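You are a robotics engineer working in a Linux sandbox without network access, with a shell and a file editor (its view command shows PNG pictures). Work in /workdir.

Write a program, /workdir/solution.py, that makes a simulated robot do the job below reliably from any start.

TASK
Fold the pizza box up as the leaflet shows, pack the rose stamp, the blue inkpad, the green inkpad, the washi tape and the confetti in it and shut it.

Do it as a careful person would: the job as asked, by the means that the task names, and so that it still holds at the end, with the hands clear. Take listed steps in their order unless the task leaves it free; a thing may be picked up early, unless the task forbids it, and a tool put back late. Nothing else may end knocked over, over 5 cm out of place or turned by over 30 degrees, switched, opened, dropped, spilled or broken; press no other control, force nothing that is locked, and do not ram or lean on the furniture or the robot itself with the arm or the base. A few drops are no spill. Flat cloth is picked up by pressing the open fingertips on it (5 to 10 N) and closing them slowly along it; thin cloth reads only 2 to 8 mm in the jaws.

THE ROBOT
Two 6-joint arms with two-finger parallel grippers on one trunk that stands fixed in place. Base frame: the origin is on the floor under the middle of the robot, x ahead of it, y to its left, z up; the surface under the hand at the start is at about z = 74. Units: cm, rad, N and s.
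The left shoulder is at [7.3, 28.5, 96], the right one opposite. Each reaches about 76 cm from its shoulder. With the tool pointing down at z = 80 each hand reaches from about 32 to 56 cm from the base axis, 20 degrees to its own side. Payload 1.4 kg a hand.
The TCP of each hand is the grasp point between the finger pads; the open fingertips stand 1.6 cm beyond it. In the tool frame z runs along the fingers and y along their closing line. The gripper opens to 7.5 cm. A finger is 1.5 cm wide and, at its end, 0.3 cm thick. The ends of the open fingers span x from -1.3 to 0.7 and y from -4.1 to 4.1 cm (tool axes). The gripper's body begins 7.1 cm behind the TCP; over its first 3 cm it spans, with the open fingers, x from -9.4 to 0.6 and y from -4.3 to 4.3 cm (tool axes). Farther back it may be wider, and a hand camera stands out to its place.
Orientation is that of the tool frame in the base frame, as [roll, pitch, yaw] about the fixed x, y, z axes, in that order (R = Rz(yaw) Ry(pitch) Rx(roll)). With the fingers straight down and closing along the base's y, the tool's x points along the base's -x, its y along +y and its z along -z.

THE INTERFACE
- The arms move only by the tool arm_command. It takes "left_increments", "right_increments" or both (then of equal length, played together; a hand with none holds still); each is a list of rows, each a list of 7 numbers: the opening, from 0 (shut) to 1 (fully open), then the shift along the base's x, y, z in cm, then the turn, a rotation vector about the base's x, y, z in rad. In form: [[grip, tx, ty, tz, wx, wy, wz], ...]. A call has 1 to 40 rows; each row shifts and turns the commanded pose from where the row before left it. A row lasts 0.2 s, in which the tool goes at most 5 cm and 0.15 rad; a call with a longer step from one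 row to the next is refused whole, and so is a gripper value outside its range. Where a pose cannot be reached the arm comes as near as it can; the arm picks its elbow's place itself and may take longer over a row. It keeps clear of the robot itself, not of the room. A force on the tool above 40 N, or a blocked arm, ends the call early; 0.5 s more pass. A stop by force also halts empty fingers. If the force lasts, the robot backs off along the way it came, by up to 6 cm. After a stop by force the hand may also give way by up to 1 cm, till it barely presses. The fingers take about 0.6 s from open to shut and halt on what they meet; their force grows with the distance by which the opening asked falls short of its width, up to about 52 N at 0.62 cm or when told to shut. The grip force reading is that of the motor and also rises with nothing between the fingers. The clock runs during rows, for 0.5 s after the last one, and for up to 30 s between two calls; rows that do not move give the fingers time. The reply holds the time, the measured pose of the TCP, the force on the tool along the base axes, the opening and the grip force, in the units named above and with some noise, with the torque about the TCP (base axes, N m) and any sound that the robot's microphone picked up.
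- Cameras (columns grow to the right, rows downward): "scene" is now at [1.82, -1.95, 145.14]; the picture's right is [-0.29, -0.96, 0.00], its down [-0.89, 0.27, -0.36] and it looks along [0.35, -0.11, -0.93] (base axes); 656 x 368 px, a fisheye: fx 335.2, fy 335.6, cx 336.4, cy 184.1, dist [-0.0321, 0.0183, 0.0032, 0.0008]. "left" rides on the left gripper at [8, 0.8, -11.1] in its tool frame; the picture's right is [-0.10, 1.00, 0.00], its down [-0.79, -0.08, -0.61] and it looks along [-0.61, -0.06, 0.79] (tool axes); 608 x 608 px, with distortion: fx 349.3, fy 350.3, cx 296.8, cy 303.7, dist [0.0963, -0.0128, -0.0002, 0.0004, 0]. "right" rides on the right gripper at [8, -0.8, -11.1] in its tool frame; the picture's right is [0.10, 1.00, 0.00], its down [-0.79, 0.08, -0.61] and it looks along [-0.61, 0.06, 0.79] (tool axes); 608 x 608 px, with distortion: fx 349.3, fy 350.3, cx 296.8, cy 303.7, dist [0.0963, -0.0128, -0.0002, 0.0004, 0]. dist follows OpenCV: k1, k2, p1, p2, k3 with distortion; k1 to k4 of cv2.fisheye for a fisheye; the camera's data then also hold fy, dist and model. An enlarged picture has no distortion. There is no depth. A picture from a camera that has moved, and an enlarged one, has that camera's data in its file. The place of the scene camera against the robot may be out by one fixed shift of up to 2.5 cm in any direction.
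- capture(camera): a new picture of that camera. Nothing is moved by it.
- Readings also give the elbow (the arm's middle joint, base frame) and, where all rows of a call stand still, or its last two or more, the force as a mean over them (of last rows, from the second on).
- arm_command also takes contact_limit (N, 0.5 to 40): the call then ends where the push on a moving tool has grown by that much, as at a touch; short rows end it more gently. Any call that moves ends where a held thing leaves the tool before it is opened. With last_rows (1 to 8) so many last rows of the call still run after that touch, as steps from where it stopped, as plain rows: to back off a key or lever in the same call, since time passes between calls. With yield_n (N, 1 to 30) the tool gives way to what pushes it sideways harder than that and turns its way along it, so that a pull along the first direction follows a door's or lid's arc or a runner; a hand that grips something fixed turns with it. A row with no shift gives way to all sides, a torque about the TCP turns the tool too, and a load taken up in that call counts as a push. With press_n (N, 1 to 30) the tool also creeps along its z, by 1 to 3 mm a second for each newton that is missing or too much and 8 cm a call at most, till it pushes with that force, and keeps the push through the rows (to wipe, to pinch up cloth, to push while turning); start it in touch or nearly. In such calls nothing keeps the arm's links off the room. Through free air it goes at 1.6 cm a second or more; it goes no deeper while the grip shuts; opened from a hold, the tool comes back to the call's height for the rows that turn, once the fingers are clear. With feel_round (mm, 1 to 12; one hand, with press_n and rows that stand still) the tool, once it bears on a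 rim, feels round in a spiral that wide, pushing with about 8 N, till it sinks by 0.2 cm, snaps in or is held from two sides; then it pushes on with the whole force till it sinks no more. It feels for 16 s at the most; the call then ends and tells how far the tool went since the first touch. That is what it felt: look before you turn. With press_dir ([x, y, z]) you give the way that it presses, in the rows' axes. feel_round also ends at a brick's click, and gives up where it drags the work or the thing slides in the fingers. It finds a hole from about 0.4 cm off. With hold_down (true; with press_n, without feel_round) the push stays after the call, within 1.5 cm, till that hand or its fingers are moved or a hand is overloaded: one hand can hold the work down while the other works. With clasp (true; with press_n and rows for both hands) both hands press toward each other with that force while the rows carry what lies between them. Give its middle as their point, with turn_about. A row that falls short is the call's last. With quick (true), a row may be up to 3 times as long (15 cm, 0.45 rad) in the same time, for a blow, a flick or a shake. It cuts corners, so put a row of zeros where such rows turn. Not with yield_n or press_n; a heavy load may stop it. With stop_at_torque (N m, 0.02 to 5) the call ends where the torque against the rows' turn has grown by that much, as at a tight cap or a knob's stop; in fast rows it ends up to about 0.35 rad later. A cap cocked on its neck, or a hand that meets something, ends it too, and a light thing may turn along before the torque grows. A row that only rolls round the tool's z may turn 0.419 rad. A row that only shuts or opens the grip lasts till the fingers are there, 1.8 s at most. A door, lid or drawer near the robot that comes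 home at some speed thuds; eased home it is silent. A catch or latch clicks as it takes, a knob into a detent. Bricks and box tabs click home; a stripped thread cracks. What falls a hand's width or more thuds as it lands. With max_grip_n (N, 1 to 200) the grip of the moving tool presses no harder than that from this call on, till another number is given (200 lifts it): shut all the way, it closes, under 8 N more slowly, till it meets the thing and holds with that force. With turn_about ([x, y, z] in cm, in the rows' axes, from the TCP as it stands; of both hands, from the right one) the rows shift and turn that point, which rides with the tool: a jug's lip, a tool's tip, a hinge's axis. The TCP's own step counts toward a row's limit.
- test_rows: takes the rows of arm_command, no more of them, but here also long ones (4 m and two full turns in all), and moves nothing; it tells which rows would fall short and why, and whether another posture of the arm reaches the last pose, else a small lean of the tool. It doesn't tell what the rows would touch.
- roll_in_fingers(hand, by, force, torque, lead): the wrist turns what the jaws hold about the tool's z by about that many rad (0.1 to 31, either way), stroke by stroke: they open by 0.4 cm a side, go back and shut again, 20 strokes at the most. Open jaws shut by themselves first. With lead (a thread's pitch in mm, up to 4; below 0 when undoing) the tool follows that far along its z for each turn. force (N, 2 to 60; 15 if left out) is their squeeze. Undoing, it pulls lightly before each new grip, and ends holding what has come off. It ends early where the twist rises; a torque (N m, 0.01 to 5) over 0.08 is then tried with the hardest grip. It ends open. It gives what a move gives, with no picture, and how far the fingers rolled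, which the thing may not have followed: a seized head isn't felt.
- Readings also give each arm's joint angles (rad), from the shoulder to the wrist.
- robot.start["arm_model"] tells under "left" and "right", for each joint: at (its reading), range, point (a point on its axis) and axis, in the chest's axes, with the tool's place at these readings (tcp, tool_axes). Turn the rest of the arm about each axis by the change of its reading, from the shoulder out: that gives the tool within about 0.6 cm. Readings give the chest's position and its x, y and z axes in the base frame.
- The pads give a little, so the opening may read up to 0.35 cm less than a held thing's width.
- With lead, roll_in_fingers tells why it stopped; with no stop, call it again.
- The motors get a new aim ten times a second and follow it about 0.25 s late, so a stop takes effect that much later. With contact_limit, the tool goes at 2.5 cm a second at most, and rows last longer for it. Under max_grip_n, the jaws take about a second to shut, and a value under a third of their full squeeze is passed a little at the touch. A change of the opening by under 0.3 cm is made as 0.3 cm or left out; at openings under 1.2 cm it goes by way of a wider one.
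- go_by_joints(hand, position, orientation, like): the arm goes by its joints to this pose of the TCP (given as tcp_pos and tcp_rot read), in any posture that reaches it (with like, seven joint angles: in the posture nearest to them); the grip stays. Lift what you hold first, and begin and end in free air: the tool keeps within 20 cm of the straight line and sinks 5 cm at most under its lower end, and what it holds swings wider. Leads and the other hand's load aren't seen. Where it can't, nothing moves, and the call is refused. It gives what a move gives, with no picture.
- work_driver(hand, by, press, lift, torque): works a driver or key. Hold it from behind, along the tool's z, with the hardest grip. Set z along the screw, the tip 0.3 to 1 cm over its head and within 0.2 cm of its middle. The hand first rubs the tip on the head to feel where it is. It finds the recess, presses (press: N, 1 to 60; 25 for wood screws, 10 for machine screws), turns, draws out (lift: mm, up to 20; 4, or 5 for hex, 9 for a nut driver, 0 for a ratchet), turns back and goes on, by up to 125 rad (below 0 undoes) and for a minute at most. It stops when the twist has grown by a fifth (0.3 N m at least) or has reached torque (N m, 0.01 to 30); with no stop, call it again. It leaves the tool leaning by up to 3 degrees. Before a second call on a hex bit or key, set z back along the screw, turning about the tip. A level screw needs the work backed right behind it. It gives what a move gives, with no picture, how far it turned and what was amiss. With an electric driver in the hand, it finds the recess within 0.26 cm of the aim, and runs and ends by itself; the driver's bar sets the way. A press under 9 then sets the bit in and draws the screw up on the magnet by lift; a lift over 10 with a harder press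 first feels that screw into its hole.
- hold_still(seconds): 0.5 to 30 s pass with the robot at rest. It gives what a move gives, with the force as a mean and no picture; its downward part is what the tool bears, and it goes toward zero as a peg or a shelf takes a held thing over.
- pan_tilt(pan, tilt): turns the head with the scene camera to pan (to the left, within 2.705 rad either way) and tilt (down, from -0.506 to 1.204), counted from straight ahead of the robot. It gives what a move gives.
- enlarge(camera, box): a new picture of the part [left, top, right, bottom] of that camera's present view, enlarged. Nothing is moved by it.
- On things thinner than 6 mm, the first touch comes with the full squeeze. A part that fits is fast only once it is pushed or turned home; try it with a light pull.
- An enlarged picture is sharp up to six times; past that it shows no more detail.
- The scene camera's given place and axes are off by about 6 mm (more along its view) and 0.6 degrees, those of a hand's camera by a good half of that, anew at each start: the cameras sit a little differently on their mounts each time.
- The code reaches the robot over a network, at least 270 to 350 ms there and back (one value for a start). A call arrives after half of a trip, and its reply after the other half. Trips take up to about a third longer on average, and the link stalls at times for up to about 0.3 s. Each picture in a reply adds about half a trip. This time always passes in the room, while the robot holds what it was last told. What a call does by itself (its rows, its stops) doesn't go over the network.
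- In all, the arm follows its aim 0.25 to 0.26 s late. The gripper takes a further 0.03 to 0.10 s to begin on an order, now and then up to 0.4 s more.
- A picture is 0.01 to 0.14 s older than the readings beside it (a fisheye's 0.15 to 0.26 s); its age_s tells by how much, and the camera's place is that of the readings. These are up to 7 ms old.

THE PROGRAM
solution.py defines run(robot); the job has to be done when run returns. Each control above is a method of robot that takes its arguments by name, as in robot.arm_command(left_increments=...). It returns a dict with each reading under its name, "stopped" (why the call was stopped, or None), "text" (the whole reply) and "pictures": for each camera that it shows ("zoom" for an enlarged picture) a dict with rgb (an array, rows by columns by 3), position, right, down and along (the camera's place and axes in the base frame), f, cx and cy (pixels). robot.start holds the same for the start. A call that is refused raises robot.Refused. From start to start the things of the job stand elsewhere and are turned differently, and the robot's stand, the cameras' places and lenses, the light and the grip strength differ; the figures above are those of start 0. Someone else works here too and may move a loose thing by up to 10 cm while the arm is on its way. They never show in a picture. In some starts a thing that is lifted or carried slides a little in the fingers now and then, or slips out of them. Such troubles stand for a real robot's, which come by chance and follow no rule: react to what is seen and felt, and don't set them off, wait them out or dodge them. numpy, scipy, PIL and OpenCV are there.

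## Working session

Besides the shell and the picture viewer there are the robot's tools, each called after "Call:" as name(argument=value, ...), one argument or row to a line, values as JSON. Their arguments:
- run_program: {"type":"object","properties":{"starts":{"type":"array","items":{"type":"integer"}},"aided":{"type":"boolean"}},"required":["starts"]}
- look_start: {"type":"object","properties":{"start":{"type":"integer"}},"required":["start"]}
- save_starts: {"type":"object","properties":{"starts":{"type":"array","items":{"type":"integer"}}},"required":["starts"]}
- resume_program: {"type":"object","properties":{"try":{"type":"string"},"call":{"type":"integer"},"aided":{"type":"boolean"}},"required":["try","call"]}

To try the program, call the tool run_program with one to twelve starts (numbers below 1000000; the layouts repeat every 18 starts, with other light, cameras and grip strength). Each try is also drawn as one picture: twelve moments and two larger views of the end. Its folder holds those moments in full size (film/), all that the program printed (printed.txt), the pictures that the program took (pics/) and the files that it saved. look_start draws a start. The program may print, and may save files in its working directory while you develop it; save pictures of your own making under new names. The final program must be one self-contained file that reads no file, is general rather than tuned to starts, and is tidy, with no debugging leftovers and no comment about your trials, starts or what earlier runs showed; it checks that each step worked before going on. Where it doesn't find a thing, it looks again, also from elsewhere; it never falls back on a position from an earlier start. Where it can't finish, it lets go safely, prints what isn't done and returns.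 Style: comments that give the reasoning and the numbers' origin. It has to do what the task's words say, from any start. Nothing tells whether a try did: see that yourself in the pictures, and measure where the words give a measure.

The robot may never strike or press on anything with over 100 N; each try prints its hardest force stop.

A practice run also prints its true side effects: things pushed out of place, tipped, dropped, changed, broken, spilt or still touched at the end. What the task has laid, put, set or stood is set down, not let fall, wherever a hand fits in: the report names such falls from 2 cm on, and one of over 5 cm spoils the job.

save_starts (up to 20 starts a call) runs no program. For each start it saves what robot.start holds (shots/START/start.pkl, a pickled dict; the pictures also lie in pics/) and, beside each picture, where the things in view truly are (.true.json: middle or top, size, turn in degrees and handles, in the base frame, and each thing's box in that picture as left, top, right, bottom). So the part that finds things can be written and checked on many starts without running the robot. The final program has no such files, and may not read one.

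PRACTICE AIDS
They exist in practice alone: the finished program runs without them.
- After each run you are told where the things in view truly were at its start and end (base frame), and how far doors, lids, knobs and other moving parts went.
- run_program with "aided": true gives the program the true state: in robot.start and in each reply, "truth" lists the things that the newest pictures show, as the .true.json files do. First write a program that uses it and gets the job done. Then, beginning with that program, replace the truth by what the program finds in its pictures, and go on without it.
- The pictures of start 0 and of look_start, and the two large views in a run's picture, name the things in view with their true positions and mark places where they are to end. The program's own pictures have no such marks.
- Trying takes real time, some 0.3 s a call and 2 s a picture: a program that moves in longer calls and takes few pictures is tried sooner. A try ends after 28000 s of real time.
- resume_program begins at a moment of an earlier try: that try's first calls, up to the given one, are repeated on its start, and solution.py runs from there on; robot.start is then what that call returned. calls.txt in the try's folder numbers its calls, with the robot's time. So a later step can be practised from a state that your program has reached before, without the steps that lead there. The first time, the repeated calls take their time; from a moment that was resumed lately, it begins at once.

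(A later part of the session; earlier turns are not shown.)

```bash
cd /workdir; cat src/i_tray.py src/l_run.py; cat devlib.py x5.py
```

```text
# ---------------------------------------------------------------- ears and front wall

def swept(poses):
    """Points on a hand in all these poses."""
    return np.vstack([hand_points(*pose[:3]) for pose in poses])


class Folder(Creaser):
    """Turns the ears in and rolls the front wall over them. One hand pins the light box down meanwhile."""

    def pin(self, hand, spots, headings, force, avoid):
        """Press the shut fingers on one of these spots (u, v) of the flat card. The hand leans
        toward one of these headings (degrees from +u), clear of the points that the other will sweep."""
        def pose(spot, heading, lean, roll):
            away = turn((self.belief.place[2] + math.radians(heading)) * UP)[:, 0]
            R = axes(-cos(lean) * UP - sin(lean) * away, turn(math.radians(roll) * UP) @ away)
            return Pose(in_box(self.belief.place, *spot, CARD + 0.4 * sin(lean)), R, 0.0, -force * UP)

        options = [(spot, heading, lean, roll) for lean in (25, 33, 41) for spot in spots for heading in headings
                   for roll in (90, -90, 45, -45, 0)]
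        card = self.belief.shape().points()
        avoid = np.vstack([avoid, card[card[:, 2] > TABLE + 2]])
        option = self.choose(hand, options, lambda o: [pose(*o), raised(pose(*o), 7)], avoid, enough=0.22)
        self.note("pin", option, LAST_EASE[0])
        self.hover(hand, lambda: raised(pose(*option), 7))
        self.land(hand, pose(*option))
        return pose(*option)

    def turn_ear(self, name, top):
        """Pinch an ear from above and roll the wrist, which folds it nearly flat onto its side wall."""
        su, sv = (-1 if name[-1] == "L" else 1), (-1 if name[-2] == "F" else 1)
        start = max(self.belief.angle(name), 0)

        def pose(angle, side, gap=0.0, ahead=0.0):
            def run(angle):
                return turn(self.belief.place[2] * UP) @ (-su * sin(angle), sv * cos(angle), 0)

            # 1.4 cm of the fingers hold it; their slanted side needs more room at the crease.
            tip = in_box(self.belief.place, su * 8.13, sv * 6.78, 3.7) + (4.3 + 0.3 * side) * run(angle)
            return Pose(tip, axes(-UP, side * run(angle + ahead)), gap)

        def strokes(side, ahead):
            return [pose(start, side, 6, ahead)] + [pose(angle, side) for angle in np.linspace(start + ahead, top, 6)]

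        # Where the wrist's range is short, the jaws come down already turned a little.
        side, ahead = self.choose("left", [(s, a) for a in (0, 12, 24) for s in (-1, 1)], lambda o: strokes(*o))
        self.note("ear", name, side, ahead, LAST_EASE[0])
        spots = [(0, -15)] if sv > 0 else [(-6 * su, -16.5), (-3 * su, -16.5)]
        headings = (-90, -110, -70) if sv > 0 else (-73, -55, -90) if su < 0 else (-143, -160, -125)
        pinned = self.pin("right", spots, headings, 12, swept(strokes(side, ahead)))
        self.hover("left", lambda: raised(pose(start, side, 6, ahead), 6))
        start = max(self.belief.angle(name), 0)
        self.move("left", raised(pose(start, side, 6, ahead), 3), pose(start, side, 6, ahead), step=2)
        self.move("left", pose(start + ahead, side), hold=4)
        self.belief.expect(name, start, 10)
        if not 0.07 < self.posture["left"].gap < 0.5:
            raise Trouble("the jaws missed the ear")
        self.belief.expect(name, 90, 15)
        self.move("left", *[pose(angle, side)._replace(moment=su * sv * (10 + angle / 8) * UP)
                            for angle in np.linspace(start + ahead + 10, top, 9)], hold=1)
        self.note("rolled")
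        self.move("left", *[pose(angle, side) for angle in np.linspace(top - 10, 90, 4)])
        self.move("left", pose(90, side, 3.5), hold=2)
        self.move("left", raised(pose(90, side, 3.5), 7))
        self.belief.expect(name, 89, 6)
        self.belief.loosen(0.5, 2)
        self.park("left")
        self.take_off("right", pinned)

    def fold_ear(self, name):
        for tries in range(5):
            if self.belief.angle(name) > 78:
                return
            try:
                self.settle()
                self.turn_ear(name, 168 + min(tries, 2))
            except Trouble as trouble:
                self.recover(trouble)
            self.inspect()
        raise GiveUp(f"the {name} doesn't stay in")

    @staticmethod
    def on_front(wall, roll, far):
        """In the front's section: a point this far along the outer face of the inner wall, when the
        front wall is up by one angle and the two creases of its top have rolled by another."""
        return along_panels((5.17, wall), (0.58, roll / 2), (far, roll / 2), off=-CARD / 2)

    def front_style(self, strokes):
        """The right hand's lean for some strokes at the front, and the points that it sweeps in them."""
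        style = self.choose("right", [(1, lean) for lean in (0, 10, 20, 28, 35)],
                            lambda style: strokes(Section(self.belief.place, "front", *style)), enough=0.2)
        self.note("front", style, LAST_EASE[0])
        return style, swept(strokes(Section(self.belief.place, "front", *style)))

    def lift_front(self):
        """Raise the 11 cm long front. It is too wide to be spanned, so one finger pushes against
        its cut edge and lifts that by friction. A first short lift leaves the edge off the table,
        where the pad takes a better hold."""
        def at_edge(cut, wall, roll, depth, tilt, push):
            x, z = self.on_front(wall, roll, 5.09) - depth * ray(max(90 + tilt, wall + roll))
            return cut.jaws(tilt, 3, outer=(x, max(z, 0.05)), on_outer=(push, 0))

        def on_table(x, push):
            return cut.jaws(-8, 3, outer=(x, 0.05), on_outer=(push, -3))

        def engage():
            self.move("right", on_table(-12, 0), on_table(-10.84, 7), step=0.7, hold=1)
            off = cut.fingers(self.pose("right"), 3)[1][0] + 10.84
            self.note("edge", off)
            if abs(off) > 1.3:
                raise Trouble("the finger didn't catch the front's edge")
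            cut.origin += off * cut.plane[0]

        def strokes(cut):
            return [at_edge(cut, *stage) for stage in (
                (1, 4, 0, -8, 4), (8, 18, 0.2, -6, 4), (20, 26, 0.2, -8, 3), (40, 28, 0.6, -18, 1.5),
                (60, 28, 0.9, -28, 1.5), (78, 28, 1.0, -35, 1.5))]

        style, sweep = self.front_style(strokes)
        pinned = self.pin("left", [(-2.5, 0.8), (-2.5, -0.5)], (90, 105, 75), 20, sweep)
        self.hover("right", lambda: Section(self.belief.place, "front", *style).jaws(-8, 3, outer=(-12.3, 6)))
        cut = Section(self.belief.place, "front", *style)
        self.land("right", cut.jaws(-8, 3, outer=(-12.3, 0), on_outer=(0, -4)))
        engage()
        self.move("right", *[at_edge(cut, *stage) for stage in ((1, 2, 0, -8, 4), (5, 8, 0, -6, 4), (1, 2, 0, -8, 3))], step=0.6)
        self.move("right", cut.jaws(-8, 3, outer=(-12.3, 0.5)), step=1.5)
        engage()
        self.belief.expect("front", 30, 14)
        self.belief.expect("top", 5, 6)
        self.move("right", *strokes(cut), step=1)
        self.note("front up")
        self.move("right", at_edge(cut, 50, 22, 0.7, -30, 0), at_edge(cut, 30, 10, 0.5, -35, 0), cut.jaws(-40, 3, outer=(-13, 8)))
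        self.belief.loosen(0.5, 2)
        self.park("right")
        self.take_off("left", pinned)

    def wrench(self, cut, wall, roll, stand_off=0.0):
        """The upper finger pushes the inner wall on, 1 cm from its edge, while the lower one backs the
        front wall. With the upper one standing off, the lower one pushes that wall itself.
        The hand lies no flatter than 30 degrees, or it would meet the table."""
        push = np.interp(wall + roll, (50, 100, 130), (0, 1, 3)) * face(wall + roll) * (stand_off == 0)
        upper = self.on_front(wall, roll, 4.1) - stand_off * face(wall + roll)
        behind = 0.1 if stand_off else np.interp(roll, (125, 150), (0.7, 0.3))
        lower = along_panels((np.interp(roll, (75, 100, 150), (3.8, 3.6, 2.0)), wall), off=-behind)
        x, z = upper - lower
        tilt = -min(math.degrees(math.atan2(z, x)), 60)
        across = face(90 + tilt)
        upper = upper - 0.3 * across * max(0, across @ face(wall + roll))
        return cut.jaws(tilt, np.clip(across @ (upper - lower), 1, WIDE), inner=upper, on_inner=push)

    FRONT_WAY = ((26, 0), (40, 10), (55, 15), (70, 18), (85, 22), (86, 55), (86, 75), (86, 100), (86, 125), (87, 150))

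    def hold_side(self, avoid):
        """The left hand holds the near side wall upright and presses it on the table. That steadies
        the box, and gives the front wall something to stop against."""
        def strokes(cut, depth):
            return [self.astride(cut, 90, 0, CARD, depth, shut=True)]

        styles = [(1, lean, shift, tilt) for lean in (12, 24, 33) for shift in (2, 3.2) for tilt in (-12,)]
        cut, depth, _ = self.take_edge("sideL", strokes, styles, avoid)
        upright, = strokes(cut, depth)
        self.move("left", upright, hold=2)
        self.belief.expect("sideL", 90, 3)
        self.see("left")
        self.move("left", upright._replace(force=-12 * UP), hold=1)
        return cut, 0, depth

    def roll_front(self, press):
        """Stand the front wall up, roll the inner wall over the ears and lock it in the bottom."""
        belief = self.belief

        def strokes(cut):
            return [self.wrench(cut, *stage) for stage in self.FRONT_WAY[1::2]] + [cut.jaws(6, 2, inner=(0.7, 1.4), on_inner=(-5, 0))]

        def cut():
            return Section(belief.place, "front", *style)

        def state():
            return belief.angle("front"), np.clip(belief.angle("top") + belief.angle("inner"), 0, 150)

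        def ready():
            pose = self.wrench(cut(), *state(), stand_off=1.0)
            return pose._replace(tip=pose.tip - 4 * pose.R[:, 2])

        style, sweep = self.front_style(strokes)
        held = self.hold_side(sweep)
        self.hover("right", ready)
        wall, roll = state()
        way = [(max(w, wall), max(r, roll)) for w, r in self.FRONT_WAY if r > roll or w > wall]
        if roll > 45:  # pressed on now, the inner wall would drag the ears along and come down on them
            way = [(w, roll, 1.0) for w in (65, 80, 93) if w > wall] + [(w, r) for w, r in way if r > roll]
        for name, angle in (("front", 62), ("top", 50), ("inner", 50)):
            belief.expect(name, angle, 18)
        self.move("right", *[self.wrench(cut(), *stage) for stage in [(wall, roll, 1.0)] + way], step=1.1)
        for more in range(4):
            self.lock_front(cut(), press + more)
            if "click" in self.heard:
                break
            self.move("right", *[self.wrench(cut(), *stage) for stage in self.FRONT_WAY[-3:]], step=1.1)
        # The jaws leave wide open, or a wall that springs back would wedge in them and be dragged along.
        self.move("right", self.saddle(cut(), 0), *[cut().jaws(-45, 5.5, inner=p) for p in ((0.5, 7.5), (-5, 9))], step=2.5)
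        self.release(*held)

    def lock_front(self, cut, press):
        """Squeeze the inner wall upright, let its tabs sink into their slots and press them home."""
        def log(what):
            self.note(what, self.posture["right"].gap, cut.fingers(self.pose("right"), self.posture["right"].gap), self.reply["right_contact_force"], self.heard)
        # The tabs have to be scraped along the bottom, which takes a hard squeeze low down.
        log("rolled")
        self.move("right", cut.span((2.3, 1.4), (-0.3, 1.4), on_inner=(-2, -press)), step=1, hold=2, squeeze=45)
        log("low")
        self.move("right", cut.jaws(2, 0.74, inner=(0.66, 1.4), shut=True), hold=5)
        log("shut")
        if not 0.55 < self.posture["right"].gap < 0.95:  # the double wall is 0.74 cm thick
            raise Trouble("the inner wall doesn't go down")
        # The squeeze holds the tabs up, and let go at once they would skid out over the slots' rim.
        # So the inner finger goes on leaning on the wall, and strokes it downward, as the jaws open.
        finger, _ = cut.fingers(self.pose("right"), 0.72)
        leaning = cut.jaws(3, 1.4, inner=finger, on_inner=(-4.5, -5))
        self.move("right", leaning._replace(gap=0), hold=1)
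        self.move("right", leaning, hold=5)
        log("leaning")
        self.move("right", cut.jaws(7, 1.4, inner=finger, on_inner=(-8, -9), on_outer=(3, 0)), step=0.3, hold=2)
        log("stroked")
        self.move("right", cut.jaws(2, 1.4, inner=finger), cut.jaws(2, 2.4, inner=finger + (0.8, -0.3)), cut.jaws(-10, 2.4, inner=(1.4, 4.2)),
                  raised(self.saddle(cut, 0), 0.7), step=1.5, squeeze=40)
        log("off")
        for force in (4, 7, 10):
            if self.heard.count("click") < 2:
                self.move("right", self.saddle(cut, force), step=0.5, hold=2)
                log(f"press {force}")
        self.move("right", self.saddle(cut, 0), raised(self.saddle(cut, 0), 0.7), step=1)

    @staticmethod
    def saddle(cut, force):
        """The tilted, slightly open jaws sit on the front wall's top like a V and press it down."""
        return cut.jaws(-40, 2.2, inner=(1.1, 4.8), on_inner=(0, -force))

    LOCKED = {"front": 89.5, "top": 84, "inner": 96, "earFL": 89.5, "earFR": 89.5, "sideL": 89, "sideR": 89}

    def fold_front(self):
        """Work on the front till the tabs have clicked and the wall is seen to stand by itself."""
        belief = self.belief
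        for tries in range(10):
            self.note("front is", belief.angles[1:4], self.heard)
            try:
                if belief.angle("front") < 84:
                    self.settle()
                self.heard = ""
                if belief.angle("front") < 22:
                    self.lift_front()
                else:
                    self.roll_front(4 + min(tries, 5))
            except Trouble as trouble:
                self.recover(trouble)
            if "click" in self.heard:
                for name, angle in self.LOCKED.items():
                    belief.expect(name, angle, 2)
            self.inspect()
            if belief.angle("front") >= 84:  # only the inner wall, standing on its tabs, holds it so
                if "click" in self.heard:
                    return belief.fix(self.LOCKED)
                belief.expect("top", 72, 2)
                belief.expect("inner", 104, 2)
        raise GiveUp("the front wall doesn't lock")



# ---------------------------------------------------------------- the job

class Job(Packer):
    """The steps in the leaflet's order. Each does what is still missing, so it can be begun anew."""

    def find_blank(self):
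        self.survey(swing=180)
        self.get_bearings()
        self.survey()

    def fold_sides(self):
        for name in self.sides_by_reach(self.belief.place[0]):
            self.crease(name, 78)

    def fold_ears(self):
        for name in ("earBL", "earBR", "earFL", "earFR"):
            self.fold_ear(name)

    def shut(self):
        """Shut the lid; where that fails, see first that the goods still lie as they should."""
        for _ in range(5):
            try:
                self.shut_lid()
            except Trouble as trouble:
                self.recover(trouble)
            if self.is_shut():
                return
            if self.belief.angle("back") < 75:
                self.pack()
                self.settle(*self.NEAR_GOODS)
        raise GiveUp("the lid doesn't stay shut")

    def see_through(self, step):
        for tries in range(4):
            try:
                if tries:
                    self.survey()
                return step()
            except Trouble as trouble:
                self.recover(trouble)
        raise GiveUp("the trouble keeps coming back")


def run(robot):
    job = Job(robot)
    steps = {"finding the box": job.find_blank, "the side walls": job.fold_sides, "the ears": job.fold_ears,
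             "the front wall": job.fold_front, "the wings, flap and back wall": job.fold_back,
             "packing": job.pack, "shutting the lid": job.shut}
    for count, step in enumerate(steps.values()):
        try:
            job.see_through(step)
        except GiveUp as reason:
            job.let_go()
            print(f"{reason}; not done: {', '.join(list(steps)[count:])}")
            return
    print("the box is folded, packed and shut")
import pickle,time,sys,glob
np.set_printoptions(precision=2,suppress=True,linewidth=200)
TN={'left side':'sideL','right side':'sideR','left front ear':'earFL','right front ear':'earFR','left back ear':'earBL','right back ear':'earBR','front wall':'front','wall top':'top','inner wall':'inner','back wall':'back','lid':'lid','lid flap':'flap','left lid wing':'wingL','right lid wing':'wingR'}
def truth(r): return {t['name'].replace('pizza box ',''):t for t in r.get('truth',[])}
def tangles(r): return {TN[n]:t['now'] for n,t in truth(r).items() if n in TN}
def tplace(r):
    b=truth(r).get('pizza box'); return None if b is None else np.array([*b['centre'][:2],np.radians(b['yaw'])])
def overlay(view,shape,edges=True):
    im=np.ascontiguousarray(view.rgb[:,:,::-1]).copy(); im[view.hidden>0]//=2
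    e=Edges(view)
    if edges: im[e.place[:,1].astype(int),e.place[:,0].astype(int)]=(255,120,0)
    panel,point,across,along,contrast=expected_edges(shape,view)
    for q,c in zip(view.project(point),contrast): cv2.circle(im,tuple((q*16).astype(int).tolist()),26,(0,255,0) if c==1 else (0,255,255) if c>0 else (255,255,255),-1,cv2.LINE_AA,4)
    return im
def sheet(ims,cols=3,size=608,out='w/m.png'):
    ims=[cv2.resize(i,None,fx=size/max(i.shape[:2]),fy=size/max(i.shape[:2]),interpolation=cv2.INTER_AREA) for i in ims]
    H=max(i.shape[0] for i in ims);W=max(i.shape[1] for i in ims); cols=min(cols,len(ims)); M=np.zeros((-(-len(ims)//cols)*H,cols*W,3),np.uint8)
    for k,i in enumerate(ims): M[k//cols*H:k//cols*H+i.shape[0],k%cols*W:k%cols*W+i.shape[1]]=i
    cv2.imwrite(out,M)
def label(im,t): cv2.putText(im,t,(4,im.shape[0]-8),0,.6,(0,255,255),2); return im
def _f(x):
    if isinstance(x,(float,np.floating)): return f'{x:.2f}'.rstrip('0').rstrip('.')
    if isinstance(x,(np.ndarray,list,tuple)): return '['+' '.join(_f(y) for y in x)+']'
    return str(x)
LAST={}
def _note(s,*what):
    T=tangles(s.reply); LAST.update(T); p=tplace(s.reply)
    print(f"{s.reply['time']:.0f}/{NCALL[0]}",' '.join(_f(w) for w in what),'|',' '.join(f'{k}={a:.0f}' for k,a in LAST.items() if k in FOCUS),'' if p is None else _f(np.round(p*[1,1,57.3],1))+' z'+_f(float(truth(s.reply)['pizza box']['centre'][2])))
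FOCUS=set()
Creaser.note=_note
_pic=Eyes.picture
def _picture(s,camera):
    rb=s.robot; cap=rb.capture
    class W:
        def capture(_,**k):
            r=cap(**k); s.reply=dict(s.reply,truth=r.get('truth',[])); return r
    s.robot=W()
    try: return _pic(s,camera)
    finally: s.robot=rb
Eyes.picture=_picture
_cu=Eyes.close_up
def _close_up(s,pts):
    rb=s.robot
    class W:
        def enlarge(_,**k):
            r=rb.enlarge(**k); s.reply=dict(s.reply,truth=r.get('truth',[])); return r
    s.robot=W()
    try: return _cu(s,pts)
    finally: s.robot=rb
Eyes.close_up=_close_up
_see=Belief.see; SEES=[]
def _bsee(b,view,camera,post,*a):
    prior=(b.x.copy(),b.P.copy(),b.angles.copy(),b.doubt.copy(),dict(b.last_posture)); raw=(view.p.copy(),view.R.copy())
    ok=_see(b,view,camera,post,*a); j=JOB[0]; T=tangles(j.reply); p=tplace(j.reply)
    err={k:round(b.angle(k)-a) for k,a in T.items() if abs(b.angle(k)-a)>5}
    n=len(SEES); SEES.append(1)
    if not ok or err or VERBOSE: print(f'   see#{n} {camera} {ok} {_f(np.round([*b.fit,b.score]))}',err or '', '' if p is None else _f(np.round((b.place-p)*[1,1,57.3],1)))
    cv2.imwrite(f'see{n:03d}.jpg',label(overlay(view,b.shape()),f'{n} {camera} {ok}'),[cv2.IMWRITE_JPEG_QUALITY,80])
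    pickle.dump(dict(prior=prior,raw=raw,view={k:v for k,v in view.__dict__.items() if k not in('rgb','hidden')},png=cv2.imencode('.png',view.rgb)[1],camera=camera,post={h:tuple(q) for h,q in post.items()},angles=T,place=p),open(f'see{n:03d}.pkl','wb'))
    return ok
_play=Arms.play
def _dplay(s,tracks,*a,**k):
    try: return _play(s,tracks,*a,**k)
    except Trouble as t:
        import inspect as I
        h=list(tracks)[0]
        print('  STOP in',' < '.join(f'{f.function}:{f.lineno}' for f in I.stack()[1:5]),'rows',len(tracks[h]),'tip',_f(s.pose(h).tip),'z',_f(s.pose(h).R[:,2]),'F',s.reply[h+'_contact_force'],'q',_f(s.posture[h].q),'call',NCALL[0],[l[:200] for l in s.reply['text'].splitlines() if 'reach' in l])
        raise
Arms.play=_dplay
NCALL=[0]
class Counted:
    def __init__(s,rb): s.rb=rb; s.start=rb.start; s.Refused=rb.Refused
    def __getattr__(s,n):
        f=getattr(s.rb,n)
        def g(**k): NCALL[0]+=1; return f(**k)
        return g
JOB=[]; VERBOSE=False
_print=print
def devjob(robot,cls):
    global print
    log=open('log.txt','w',buffering=1)
    def print(*a): _print(*a,file=log)
    Belief.see=_bsee; j=cls(Counted(robot)); JOB.append(j)
    pickle.dump({k:v for k,v in robot.start.items() if k!='pictures'},open('start.pkl','wb')); return j
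_inspect=Eyes.inspect
def _dinspect(s,*a):
    _inspect(s,*a); b=s.belief
    pickle.dump(dict(belief=(b.x,b.P,b.angles,b.doubt,b.last_posture),arms=(s.bias,s.aim,s.sent,s.slip,s.gap),heard=s.heard,fixed=b.fixed,extra={k:getattr(s,k) for k in getattr(s,'KEEP',())}),open(f'ck{NCALL[0]}.pkl','wb'))
Eyes.inspect=_dinspect
def resumed(robot,cls,run,call,see=None):
    robot.start={**pickle.load(open(f'/workdir/runs/{run}/start.pkl','rb')),**robot.start}
    j=devjob(robot,cls); b=j.belief; NCALL[0]=call; j.fingers_seen=dict.fromkeys(HANDS,3)
    if see is None:
        d=pickle.load(open(f'/workdir/runs/{run}/ck{call}.pkl','rb')); b.x,b.P,b.angles,b.doubt,b.last_posture=d['belief']; j.bias,j.aim,j.sent,j.slip,j.gap=d['arms']; j.heard=d['heard']; b.fixed=d.get('fixed',b.fixed)
        for k,v in d['extra'].items(): setattr(j,k,v)
    else: b.x,b.P,b.angles,b.doubt,b.last_posture=pickle.load(open(f'/workdir/runs/{run}/see{see:03d}.pkl','rb'))['prior']
    j.table=Table(j.overview(),b.shape()); j.clutter=j.table.points; j.inspect(); return j
def guarded(f):
    def run(robot):
        import traceback
        try: f(robot)
        except Exception: print(traceback.format_exc())
    return run
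def snap(j,name,cam='scene'):
    v=j.close_up(j.belief.shape().points()) if cam=='scene' else j.picture(cam)
    cv2.imwrite(f'snap_{name}.jpg',label(np.ascontiguousarray(v.rgb[:,:,::-1]),name))
_real_run=run
_Job=Job
@guarded
def run(robot):
    global Job
    j=devjob(robot,_Job); Job=lambda rb: j
    st=j.see_through
    def see_through(step):
        FOCUS.clear(); FOCUS.update({'fold_sides':{'sideL','sideR'},'fold_ears':{'earBL','earBR','earFL','earFR'},'fold_front':{'front','top','inner'},'fold_back':{'back','lid','flap','wingL','wingR'},'shut':{'back','lid','flap'}}.get(step.__name__,()))
        j.note('=====',step.__name__); return st(step)
    j.see_through=see_through
    rd=j.read
    def read(r):
        rd(r)
        if r['time']>2600: raise RuntimeError('too long')
    j.read=read
    _real_run(robot); j.note('END'); snap(j,'end')
```

```bash
cd /workdir; cat src/j_lid.py; cat t18.py; cat lib.py | head -60
```

```text
# ---------------------------------------------------------------- the lid

def on_lid(wall, lid, far, off=0.0):
    """In the back's section: a point this far along the lid, with the back wall and the lid at these angles."""
    return along_panels((5.14, wall), (far, lid), off=off)


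def on_flap(wall, lid, flap, far, off=0.0):
    return along_panels((5.14, wall), (13.2, lid), (far, flap), off=off)


class Closer(Folder):
    """Raises the back wall and shuts the lid."""

    NEAR_GOODS = (38.5, 6)  # the right hand reaches all over the box's bottom only up to y = 12

    # Back wall, lid and the hand's tilt, up and half way down again. The flap is folded upright at
    # first; then the hand lags behind it, which keeps it clear of the other one.
    LID_WAY = ((2, 0, 5), (12, 3, 8), (28, 5, 14), (45, 6, 20), (65, 6, 25), (85, 6, 28), (65, 6, 20), (45, 6, 10))

    def raise_back(self):
        """Carry the lid up by its flap till the back wall stands; let go, it sinks back half way.

        The lid is kept taut, or its own crease would fold instead; and the tray would rather tip
        up than let the crease break, so the right hand pins its bottom."""
        def carry(lean, wall, lid, tilt, far=2.8, gap=0.0):
            point = on_flap(wall, lid, 90 + tilt - wall - lid, far) + gap / 2 * face(90 + tilt)
            pull = 0 if gap else 1.5
            return Section(self.belief.place, "back", -1, lean).jaws(tilt, gap, inner=point, on_inner=pull * ray(wall + lid))

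        def strokes(cut, depth):
            return [carry(cut.lean, *stage) for stage in self.LID_WAY[:6]]

        pinned = self.pin("right", [(0, 0), (0, 2), (-2, 0)], (-90, -110), 15, swept([carry(30, *self.LID_WAY[5])]))
        styles = [(-1, lean, 0.0, tilt) for tilt in (-25, -15) for lean in (20, 30, 10, 38)]
        cut, depth, _ = self.take_edge("flap", strokes, styles, swept([pinned]))
        self.note("raise", LAST_EASE[0])
        for name, angle in (("back", 35), ("lid", 8), ("flap", 48)):
            self.belief.expect(name, angle, 15)
        self.move("left", *[carry(cut.lean, *stage, cut.width - depth) for stage in self.LID_WAY[:6]], step=2, hold=1)
        self.note("lid up", np.array(self.reply["left_contact_force"]))
        self.move("left", *[carry(cut.lean, *stage, cut.width - depth) for stage in self.LID_WAY[6:]], step=2)
        self.move("left", carry(cut.lean, *self.LID_WAY[-1], 3, 4.5), hold=2)
        self.move("left", carry(cut.lean, *self.LID_WAY[-1], 8, 4.5))
        self.belief.loosen(0.5, 2)
        self.park("left")
        self.take_off("right", pinned)

    def fold_back(self):
        """Raise the back wall. The flap and the wings are creased first, while the table still backs
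        the lid; the flap before the wings, for the hand that lifts it would flatten them."""
        for tries in range(6):
            if self.belief.angle("back") > 20:
                return
            self.crease("flap", 15 if tries else 18)
            for name in ("wingL", "wingR"):
                self.crease(name, 80 if tries else 86, 163)
            self.settle(*self.NEAR_GOODS)
            if self.belief.angle("flap") > 14:
                self.attempt(self.raise_back)
        raise GiveUp("the back wall doesn't come up")

    def hold_front(self):
        """The right hand, lying low, sets one finger on the front wall and the other against it.

        A push on the upright lid would tip the box about its front edge. Only an inward push
        on that wall's top resists it, and the downward one keeps the box from sliding off."""
        def pose(cut, finger, push=(0, 0)):
            return cut.jaws(-62, 1.7, inner=np.array(finger), on_inner=push)

        top = np.array([0.45, 5.33])
        cut, = self.approach("right", "front", lambda cut: [pose(cut, top)], [(1, lean) for lean in (0, 12, -12, 24)], 3)
        self.move("right", pose(cut, top + (-0.5, 0.9)), pose(cut, top + (0.1, 0.6)), step=1)
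        self.move("right", pose(cut, top, (0, -5)), step=0.4, hold=2)
        finger = cut.fingers(self.pose("right"), 1.7)[0]
        self.note("held", finger, self.reply["right_contact_force"])
        if np.abs(finger - top).max() > 0.9:
            raise Trouble("the finger missed the front wall's top")
        self.move("right", pose(cut, finger, (4, -12)), step=0.4, hold=2)
        self.note("held", cut.fingers(self.pose("right"), 1.7)[0], self.reply["right_contact_force"])
        return cut, [pose(cut, finger + off) for off in ((0, 0), (-1, 0.8), (-5, 2))]

    def behind_lid(self, wall, lid, stand_off=0.3):
        """The upper finger is at the lid's outside. Under a low lid there is room only for the shut,
        nearly level jaws; as it rises they open. They push at its far end, which takes least force,
        till it leans over the box."""
        tilt, lean, gap, far = (np.interp(wall + lid, (20, 35, 50, 70, 110, 125), values) for values in (
            (-84, -76, -66, -59, -52, -50), (42, 33, 24, 17, 15, 15), (0, 0, 2, WIDE, WIDE, WIDE),
            (12, 11.8, 11.5, 11.2, 10.3, 6.0)))
        return Section(self.belief.place, "back", -1, lean).jaws(tilt, gap, inner=on_lid(wall, lid, far, -stand_off))

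    def behind_wall(self, wall, stand_off=0.3):
        """The shut fingers are at the back wall's outside, just under the lid."""
        return Section(self.belief.place, "back", -1, 15).jaws(-58, 0, inner=along_panels((4.2, wall), off=-stand_off))

    def on_top(self, lid, force=1.5, behind=0.0, backing=0.0):
        """The upper finger presses on the lid, and the lower one backs the back wall with some force. That
        one comes down at some distance behind the wall, or it would land on the hinge."""
        return Section(self.belief.place, "back", -1, 15).span(
            on_lid(90, lid, 6.4 - 1.2 * behind, -0.3), (-0.04 - behind, 3.9),
            on_inner=force * face(90 + min(lid, 90)), on_outer=(backing, 0))

    def swing_lid(self):
        """While the right hand holds the box, the left one pushes the lid up from behind, and over
        till it bears down on the box and so holds that by itself."""
        front, way_out = self.hold_front()
        holding = self.pose("right").tip
        wall, lid = self.belief.angle("back"), self.belief.angle("lid")
        if lid < 22 or wall < 40:
            ready = self.behind_lid(wall, lid, 1.5)
            way = [self.behind_lid(max(w, wall), max(a, lid)) for w, a in ((35, 0), (47, 3), (64, 6), (80, 10), (90, 20), (90, 35))]
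        else:  # pushed on, a lid that has been folded before would put its wings down on the ears
            ready = self.behind_wall(wall, 1.5)
            way = [self.behind_wall(max(w, wall)) for w in (60, 75, 88)]
            way += [Section(self.belief.place, "back", -1, 15).jaws(-60, gap, outer=(-0.7, 5.3)) for gap in (0, WIDE)]
        way += [self.on_top(50, 1, 1.1), self.on_top(57, 1, 0.8), self.on_top(61)]
        self.travel("left", ready._replace(tip=ready.tip - 5 * ready.R[:, 2]))
        self.move("left", ready, step=2)
        for count, pose in enumerate(way):
            self.move("left", pose, step=1.7)
            self.note("swing", Section(self.belief.place, "back").fingers(self.pose("left"), self.gap["left"]), self.reply["left_contact_force"])
            if np.linalg.norm(self.pose("right").tip - holding) > 0.8:
                self.move("left", *way[count::-1], ready, step=1.7)
                self.move("right", *way_out, step=2)
                raise Trouble("the box gives way under the hand that holds it")
        self.move("right", *way_out, step=2)

    def at_front(self, x, z, push=0.0):
        """The right hand's shut fingers, at this point of the front's section."""
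        return Section(self.belief.place, "front").jaws(-48, 0, inner=np.array([x, z]), on_inner=(push, 0))

    def hold_ajar(self, lag):
        """Bring the lid to 60 degrees, as the right hand sees it; beyond 69 the flap's edge no longer
        passes over the front wall. Gives the degrees by which the lid trails the soft left arm.

        The lower finger is brought up against the wall, lest the box slide once it has been seen."""
        belief = self.belief
        for _ in range(4):
            self.play({"left": self.track("left", [self.on_top(60 + lag, backing=2)], 1),
                       "right": self.track("right", [self.at_front(-5.5, 13.5)], 3)}, hold=2)
            for name, angle, doubt in (("back", 89, 2), ("lid", 60, 10), ("flap", 48, 10)):
                belief.expect(name, angle, doubt)
            belief.loosen(0.3, 1)
            self.look("right", 0.38)  # the edges inside lie in the dark
            short = 60 - belief.angle("lid")
            self.note("watch", lag, [self.belief.angle(n) for n in ("back", "lid", "flap")], self.belief.place, Section(belief.place, "back").fingers(self.pose("left"), self.gap["left"]))
            lag = np.clip(lag + short, -8, 25)
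            if abs(short) < 3:
                break
        return lag

    def bend_flap(self, more):
        """Bend the flap in with the right hand. To clear the front wall takes 95 degrees; it is bent
        only some 10 farther, or it would lose its spring."""
        wall, lid, flap = (self.belief.angle(name) for name in ("back", "lid", "flap"))

        def guide(lid, flap, push, stand_off=0.35):
            x, z = on_flap(wall, lid, flap, 3.2, -stand_off)
            return self.at_front(14.12 - x, z, push)

        self.move("right", guide(lid, flap - 8, 0, 3), guide(lid, flap, 0, 1.2), step=2)
        self.move("right", guide(lid, 70, 0.7), guide(lid + 2, 85, 1.4), guide(64, 103, 2, 0.35 - more), step=0.7, hold=1)
        self.note("guide", Section(self.belief.place, "front").fingers(self.pose("right"), 0)[0])

    def lower_lid(self, lag, more):
        """Lower the lid while the right hand keeps the flap's edge behind the front wall."""
        for lid, x, z, push in ((64, 1.7, 7.5, 2.2), (69, 1.6, 6.9, 2.2), (76, 1.4, 6.4, 2.2), (82, 0.65, 6.2, 1)):
            self.play({"left": self.track("left", [self.on_top(lid + lag, backing=push)], 0.5),
                       "right": self.track("right", [self.at_front(x + more, z, push)], 0.5)}, hold=1)
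            self.note("tuck", lid, Section(self.belief.place, "front").fingers(self.pose("right"), 0)[0], Section(self.belief.place, "back").fingers(self.pose("left"), self.gap["left"]))
        self.move("right", self.at_front(-2, 6.5), self.at_front(-7, 9), step=2)

    def flap_sticks_out(self):
        """Whether card hides from the head the table just ahead of the front wall, as a flap that missed would."""
        points = np.array([in_box(self.belief.place, u, -8.2) for u in np.arange(-2, 6, 0.5)])
        view = self.close_up(self.belief.shape().points())
        self.belief.camera(view, "scene", self.posture)
        x, y = np.clip(view.project(points), 0, view.size - 1).astype(int).T
        self.note("red", np.median(redness(view.rgb[y, x].astype(float))))
        return np.median(redness(view.rgb[y, x].astype(float))) > 0.27

    def press_lid(self):
        """Press the lid down till it is level with the walls. False if it stays 1.4 cm or more
        higher under the finger, as it does with the flap's edge caught on the front wall."""
        for force in (0.5, 2, 3.5, 5, 7):
            self.move("left", self.on_top(88, force), step=0.5, hold=2)
            high = Section(self.belief.place, "back").fingers(self.pose("left"), self.gap["left"])[0][1] - 5.3
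            self.note("pressed", force, high)
            if high < 0.25 or (force > 1 and high > 1.4):
                break
        return high < 1.4

    def shut_lid(self):
        """The flap must not be creased to a right angle, for only its spring against the inner wall
        keeps the lid down. It would land on the front wall, so it is tucked in on the way."""
        lid = self.belief.angle("back") + self.belief.angle("lid") - 90
        flap_out = lid < 66
        self.belief.loosen(0.7, 2)
        if flap_out:
            self.swing_lid()
        else:
            self.hover("left", lambda: raised(self.on_top(lid, 0, 1), 6))
            self.move("left", self.on_top(lid, 0, 1), self.on_top(lid), step=1)
            self.travel("right", self.at_front(-7, 9))
        lag = 0.0
        for more in (0, 0.15, 0.3, 0.45, 0.6, 0.6):
            if flap_out:
                lag = self.hold_ajar(lag)
                self.bend_flap(more)
            elif self.press_lid():
                break
            self.lower_lid(lag, more)
            flap_out = self.flap_sticks_out()
        down, plane = self.on_top(90, 0), Section(self.belief.place, "back").plane
        self.move("left", *[down._replace(tip=down.tip + way @ plane) for way in np.array([(-0.7, 2), (-0.7, 6), (-6, 12)])], step=2)

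    # Back wall, lid and flap: shut, and as they spring back from one stage or another of the shutting.
    LID_STATES = ((88, 92, 92), (87, 75, 92), (50, 47, 55), (50, 25, 43), (45, 3, 43), (28, 0, 43))

    def is_shut(self):
        """Look at the box, whose lid may have come to rest in any way."""
        self.inspect(*[dict(zip(("back", "lid", "flap"), state)) for state in self.LID_STATES])
        self.note("lid is", self.belief.angles[4:7])
        return self.belief.angle("back") + self.belief.angle("lid") > 174 and not self.flap_sticks_out()


from lib import *
import re,glob
def line(c,q):
    _,_,p,_=c.forward(q); return np.vstack([np.linspace(p[2],p[3],8),np.linspace(p[3],p[4],3)[1:],np.linspace(p[4],p[5],3)[1:]])
def dist(cl,ql,c,qr,gl=6):
    A,B=line(cl,ql),line(c,qr); d=np.linalg.norm(A[:,None]-B,axis=2); i,k=np.unravel_index(d.argmin(),d.shape)
    tl,Rl,_,_=cl.forward(ql); t,R,_,_=c.forward(qr)
    return [d.min(),i,k,clearance(tl,Rl,gl,B),clearance(t,R,0,A),clearance(tl,Rl,gl,hand_points(t,R,0))]
# the postures at the left hand's look, with the right hand pinning
for run in sorted(glob.glob('runs/088_start*')):
    st=pickle.load(open(run+'/start.pkl','rb')); c=Chain(st,'right'); cl=Chain(st,'left'); out=[]
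    for f in sorted(glob.glob(run+'/see0[2-9]*.pkl')):
        d=pickle.load(open(f,'rb'))
        if d['camera']=='scene': continue
        r=dist(cl,d['post']['left'][0],c,d['post']['right'][0])
        if r[0]<13 or r[3]<7: out.append(f[-7:-4]+_f(np.round(r,1)))
    print(run[-7:],*out)
st=pickle.load(open('runs/088_start12/start.pkl','rb')); c=Chain(st,'right'); cl=Chain(st,'left')
for ql,(spot,heading,lean,roll),place in (([0.81,0.54,1.62,0.96,1.56,-0.62],((6,-16.5),-73,25,-45),(39,15.7,5)),([0.86,0.57,1.58,0.97,1.57,-0.64],((3,-16.5),-73,33,-90),(39.2,15.1,5)),([0.85,0.51,1.67,0.94,1.56,-0.64],((6,-16.5),-73,25,-45),(38.2,15.6,4))):
    place=np.array(place)*[1,1,1/57.3]
    away=turn((place[2]+math.radians(heading))*UP)[:,0]; R=axes(-cos(lean)*UP-sin(lean)*away,turn(math.radians(roll)*UP)@away)
    qr=c.inverse(in_box(place,*spot,.3),R); print('true',_f(dist(cl,np.array(ql),c,qr)),end=' ')
    tip,R,p,a=c.forward(qr); tq=np.cross(a,tip-p)@(-12*UP)/100; qr=qr+tq*(1/Arms.STIFFNESS+Belief.SAG);  print('cmd',_f(dist(cl,np.array(ql),c,qr)))
import glob as _g
for _p in sorted(_g.glob('/workdir/src/*.py'))+['/workdir/devlib.py']: exec(compile(open(_p).read(),_p,'exec'))
fm=_f
def resee(f,prep=None,share=.55):
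    import os
    d=pickle.load(open(f,'rb')); st=pickle.load(open(os.path.dirname(f)+'/start.pkl','rb'))
    b=Belief({h:Chain(st,h) for h in HANDS}); b.x,b.P,b.angles,b.doubt,b.last_posture=d['prior']
    v=View.__new__(View); v.__dict__=dict(d['view']); v.rgb=cv2.imdecode(d['png'],1); v.hidden=np.zeros(v.rgb.shape[:2],np.uint8); v.p,v.R=d['raw']
    if prep: prep(b,d)
    t=time.process_time(); ok=b.see(v,d['camera'],{h:Posture(*q) for h,q in d['post'].items()},share); t=time.process_time()-t
    return ok,b,v,d,{k:round(b.angle(k)-a,1) for k,a in d['angles'].items() if abs(b.angle(k)-a)>2.5},t
```

```bash
cd /workdir; sed -i 's/_f(/fm(/g' t18.py; python t18.py 2>&1 | cut -c1-900; grep -n "out of reach\|would meet" runs/088_start*/log.txt | cut -c1-420
```

```text
start11 047[11.7 9 4 6.7 12.6 5.1]
start12
start13 043[12.2 9 4 7.1 9.8 2.2]
start15
start16 044[12.4 9 3 7.8 14.5 6.5]
_start2
_start3
_start4
_start5
_start6
_start7
_start9
true [9.82 9 4 5.39 13.03 5.68] cmd [10.58 9 3 4.37 14.97 6.01]
true [11.8 9 3 6.98 11.38 3.87] cmd [12.17 9 3 5.27 13.85 7.52]
true [10.07 9 3 5.89 13.48 5.83] cmd [10.27 9 3 5.2 15.29 6.86]
runs/088_start12/log.txt:88:  STOP in travel:1046 < hover:1253 < turn_ear:1553 < fold_ear:1578 rows 19 tip [32.66 6.12 84.37] z [0.01 -0.01 -1] F [-1.2, 1.3, 0.5] q [0.81 0.54 1.62 0.96 1.56 -0.62] call 243 ['left hand out of reach, approached as far as the arm can: row 19 (row 19: the arm would meet the other arm; short by 2.4 cm and 0.087 rad)']
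runs/088_start12/log.txt:89:trying again: out of reach
runs/088_start12/log.txt:93:  STOP in travel:1046 < hover:1253 < turn_ear:1553 < fold_ear:1578 rows 19 tip [31.91 4.46 83.85] z [0 0 -1] F [-2.9, 2.0, -1.0] q [0.86 0.57 1.58 0.97 1.57 -0.64] call 261 ['left hand out of reach, approached as far as the arm can: row 19 (row 19: the arm would meet the other arm; short by 1.0 cm and 0.035 rad)']
runs/088_start12/log.txt:94:trying again: out of reach
runs/088_start12/log.txt:95:  STOP in let_go:1482 < recover:1489 < fold_ear:1580 < fold_ears:2280 rows 4 tip [32.15 4.34 84.23] z [0 0 -1] F [-1.1, -0.1, -0.7] q [0.85 0.58 1.56 0.99 1.57 -0.64] call 263 ['left hand out of reach, approached as far as the arm can: row 1 (row 1: the arm would meet the other arm; short by 0.7 cm and 0.0 rad)']
runs/088_start12/log.txt:96:while letting go: out of reach
runs/088_start12/log.txt:97:  STOP in let_go:1482 < recover:1489 < fold_ear:1580 < fold_ears:2280 rows 2 tip [32.15 4.32 84.22] z [0 0 -1] F [-1.2, 0.4, -0.6] q [0.85 0.58 1.56 0.99 1.57 -0.64] call 264 ['left hand out of reach, approached as far as the arm can: row 1 (row 1: the arm would meet the other arm; short by 2.1 cm and 0.0 rad)']
runs/088_start12/log.txt:98:while letting go: out of reach
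runs/088_start12/log.txt:105:  STOP in travel:1046 < hover:1253 < turn_ear:1553 < fold_ear:1578 rows 19 tip [30.92 6.01 83.96] z [-0 0 -1] F [-1.8, 2.0, -0.2] q [0.85 0.51 1.67 0.94 1.56 -0.64] call 284 ['left hand out of reach, approached as far as the arm can: row 19 (row 19: the arm would meet the other arm; short by 1.5 cm and 0.052 rad)']
runs/088_start12/log.txt:106:trying again: out of reach
runs/088_start12/log.txt:107:  STOP in let_go:1482 < recover:1489 < fold_ear:1580 < fold_ears:2280 rows 4 tip [30.7 6.28 85.82] z [-0.01 0.01 -1] F [-0.2, 0.0, -0.6] q [0.85 0.49 1.64 1.01 1.56 -0.64] call 286 ['left hand out of reach, approached as far as the arm can: row 3 (row 3: the arm would meet the other arm; short by 0.5 cm and 0.0 rad)']
runs/088_start12/log.txt:108:while letting go: out of reach
runs/088_start12/log.txt:109:  STOP in let_go:1482 < recover:1489 < fold_ear:1580 < fold_ears:2280 rows 2 tip [30.72 6.27 85.81] z [-0 0.01 -1] F [-0.3, -0.2, -0.6] q [0.85 0.49 1.64 1.01 1.56 -0.64] call 287 ['left hand out of reach, approached as far as the arm can: row 1 (row 1: the arm would meet the other arm; short by 1.0 cm and 0.0 rad)']
runs/088_start12/log.txt:110:while letting go: out of reach
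runs/088_start12/log.txt:114:  STOP in travel:1046 < hover:1253 < turn_ear:1553 < fold_ear:1578 rows 19 tip [31.35 6.4 84.22] z [0 -0 -1] F [-0.8, 0.8, 0.3] q [0.83 0.5 1.67 0.94 1.56 -0.63] call 300 ['left hand out of reach, approached as far as the arm can: row 19 (row 19: the arm would meet the other arm; short by 2.2 cm and 0.087 rad)']
runs/088_start12/log.txt:115:trying again: out of reach
runs/088_start12/log.txt:121:  STOP in travel:1046 < hover:1253 < turn_ear:1553 < fold_ear:1578 rows 19 tip [30.93 5.46 83.72] z [-0 0.01 -1] F [-1.1, 1.2, -0.2] q [0.86 0.54 1.65 0.95 1.56 -0.63] call 316 ['left hand out of reach, approached as far as the arm can: row 19 (row 19: the arm would meet the other arm; short by 1.0 cm and 0.035 rad)']
runs/088_start12/log.txt:122:trying again: out of reach
runs/088_start12/log.txt:123:  STOP in let_go:1482 < recover:1489 < fold_ear:1580 < fold_ears:2280 rows 4 tip [30.73 5.8 83.9] z [-0.01 0.02 -1] F [1.7, -2.5, -0.9] q [0.86 0.54 1.64 0.97 1.57 -0.63] call 318 ['left hand out of reach, approached as far as the arm can: row 2 (row 2: the arm would meet the other arm; short by 1.0 cm and 0.0 rad)']
runs/088_start12/log.txt:124:while letting go: out of reach
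runs/088_start12/log.txt:125:  STOP in let_go:1482 < recover:1489 < fold_ear:1580 < fold_ears:2280 rows 2 tip [30.72 5.76 83.91] z [-0.01 0.02 -1] F [-0.9, -0.9, -0.7] q [0.86 0.54 1.64 0.97 1.56 -0.63] call 319 ['left hand out of reach, approached as far as the arm can: row 1 (row 1: the arm would meet the other arm; short by 1.8 cm and 0.0 rad)']
runs/088_start12/log.txt:126:while letting go: out of reach
runs/088_start15/log.txt:91:  STOP in move:969 < land:1269 < pin:1528 < turn_ear:1552 rows 2 tip [33.14 3.85 74.11] z [0.43 0.29 -0.86] F [-0.8, -0.9, 15.1] q [0.85 0.58 2.27 -0.24 1.64 1.73] call 252 ["right hand out of reach, approached as far as the arm can: row 2 (row 2: the arm would meet the robot's body; short by 0.5 cm and 0.017 rad)"]
runs/088_start15/log.txt:92:trying again: out of reach
runs/088_start15/log.txt:98:  STOP in travel:1046 < hover:1253 < pin:1527 < turn_ear:1552 rows 24 tip [29.7 -1 76.29] z [0.49 0.4 -0.78] F [0.9, -1.6, 2.3] q [1.12 0.44 2.53 -0.47 1.78 -1.2] call 267 ["right hand out of reach, approached as far as the arm can: row 24 (row 24: the arm would meet the robot's body; short by 0.7 cm and 0.017 rad)"]
runs/088_start15/log.txt:99:trying again: out of reach
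runs/088_start16/log.txt:79:  STOP in move:969 < land:1269 < pin:1528 < turn_ear:1552 rows 2 tip [30.58 -1.53 74.2] z [0.33 0.22 -0.92] F [-1.7, -1.9, 15.0] q [0.78 0.48 2.37 -0.08 1.65 1.69] call 230 ["right hand out of reach, approached as far as the arm can: row 2 (row 2: the arm would meet the robot's body; short by 1.6 cm and 0.052 rad)"]
runs/088_start16/log.txt:80:trying again: out of reach
```

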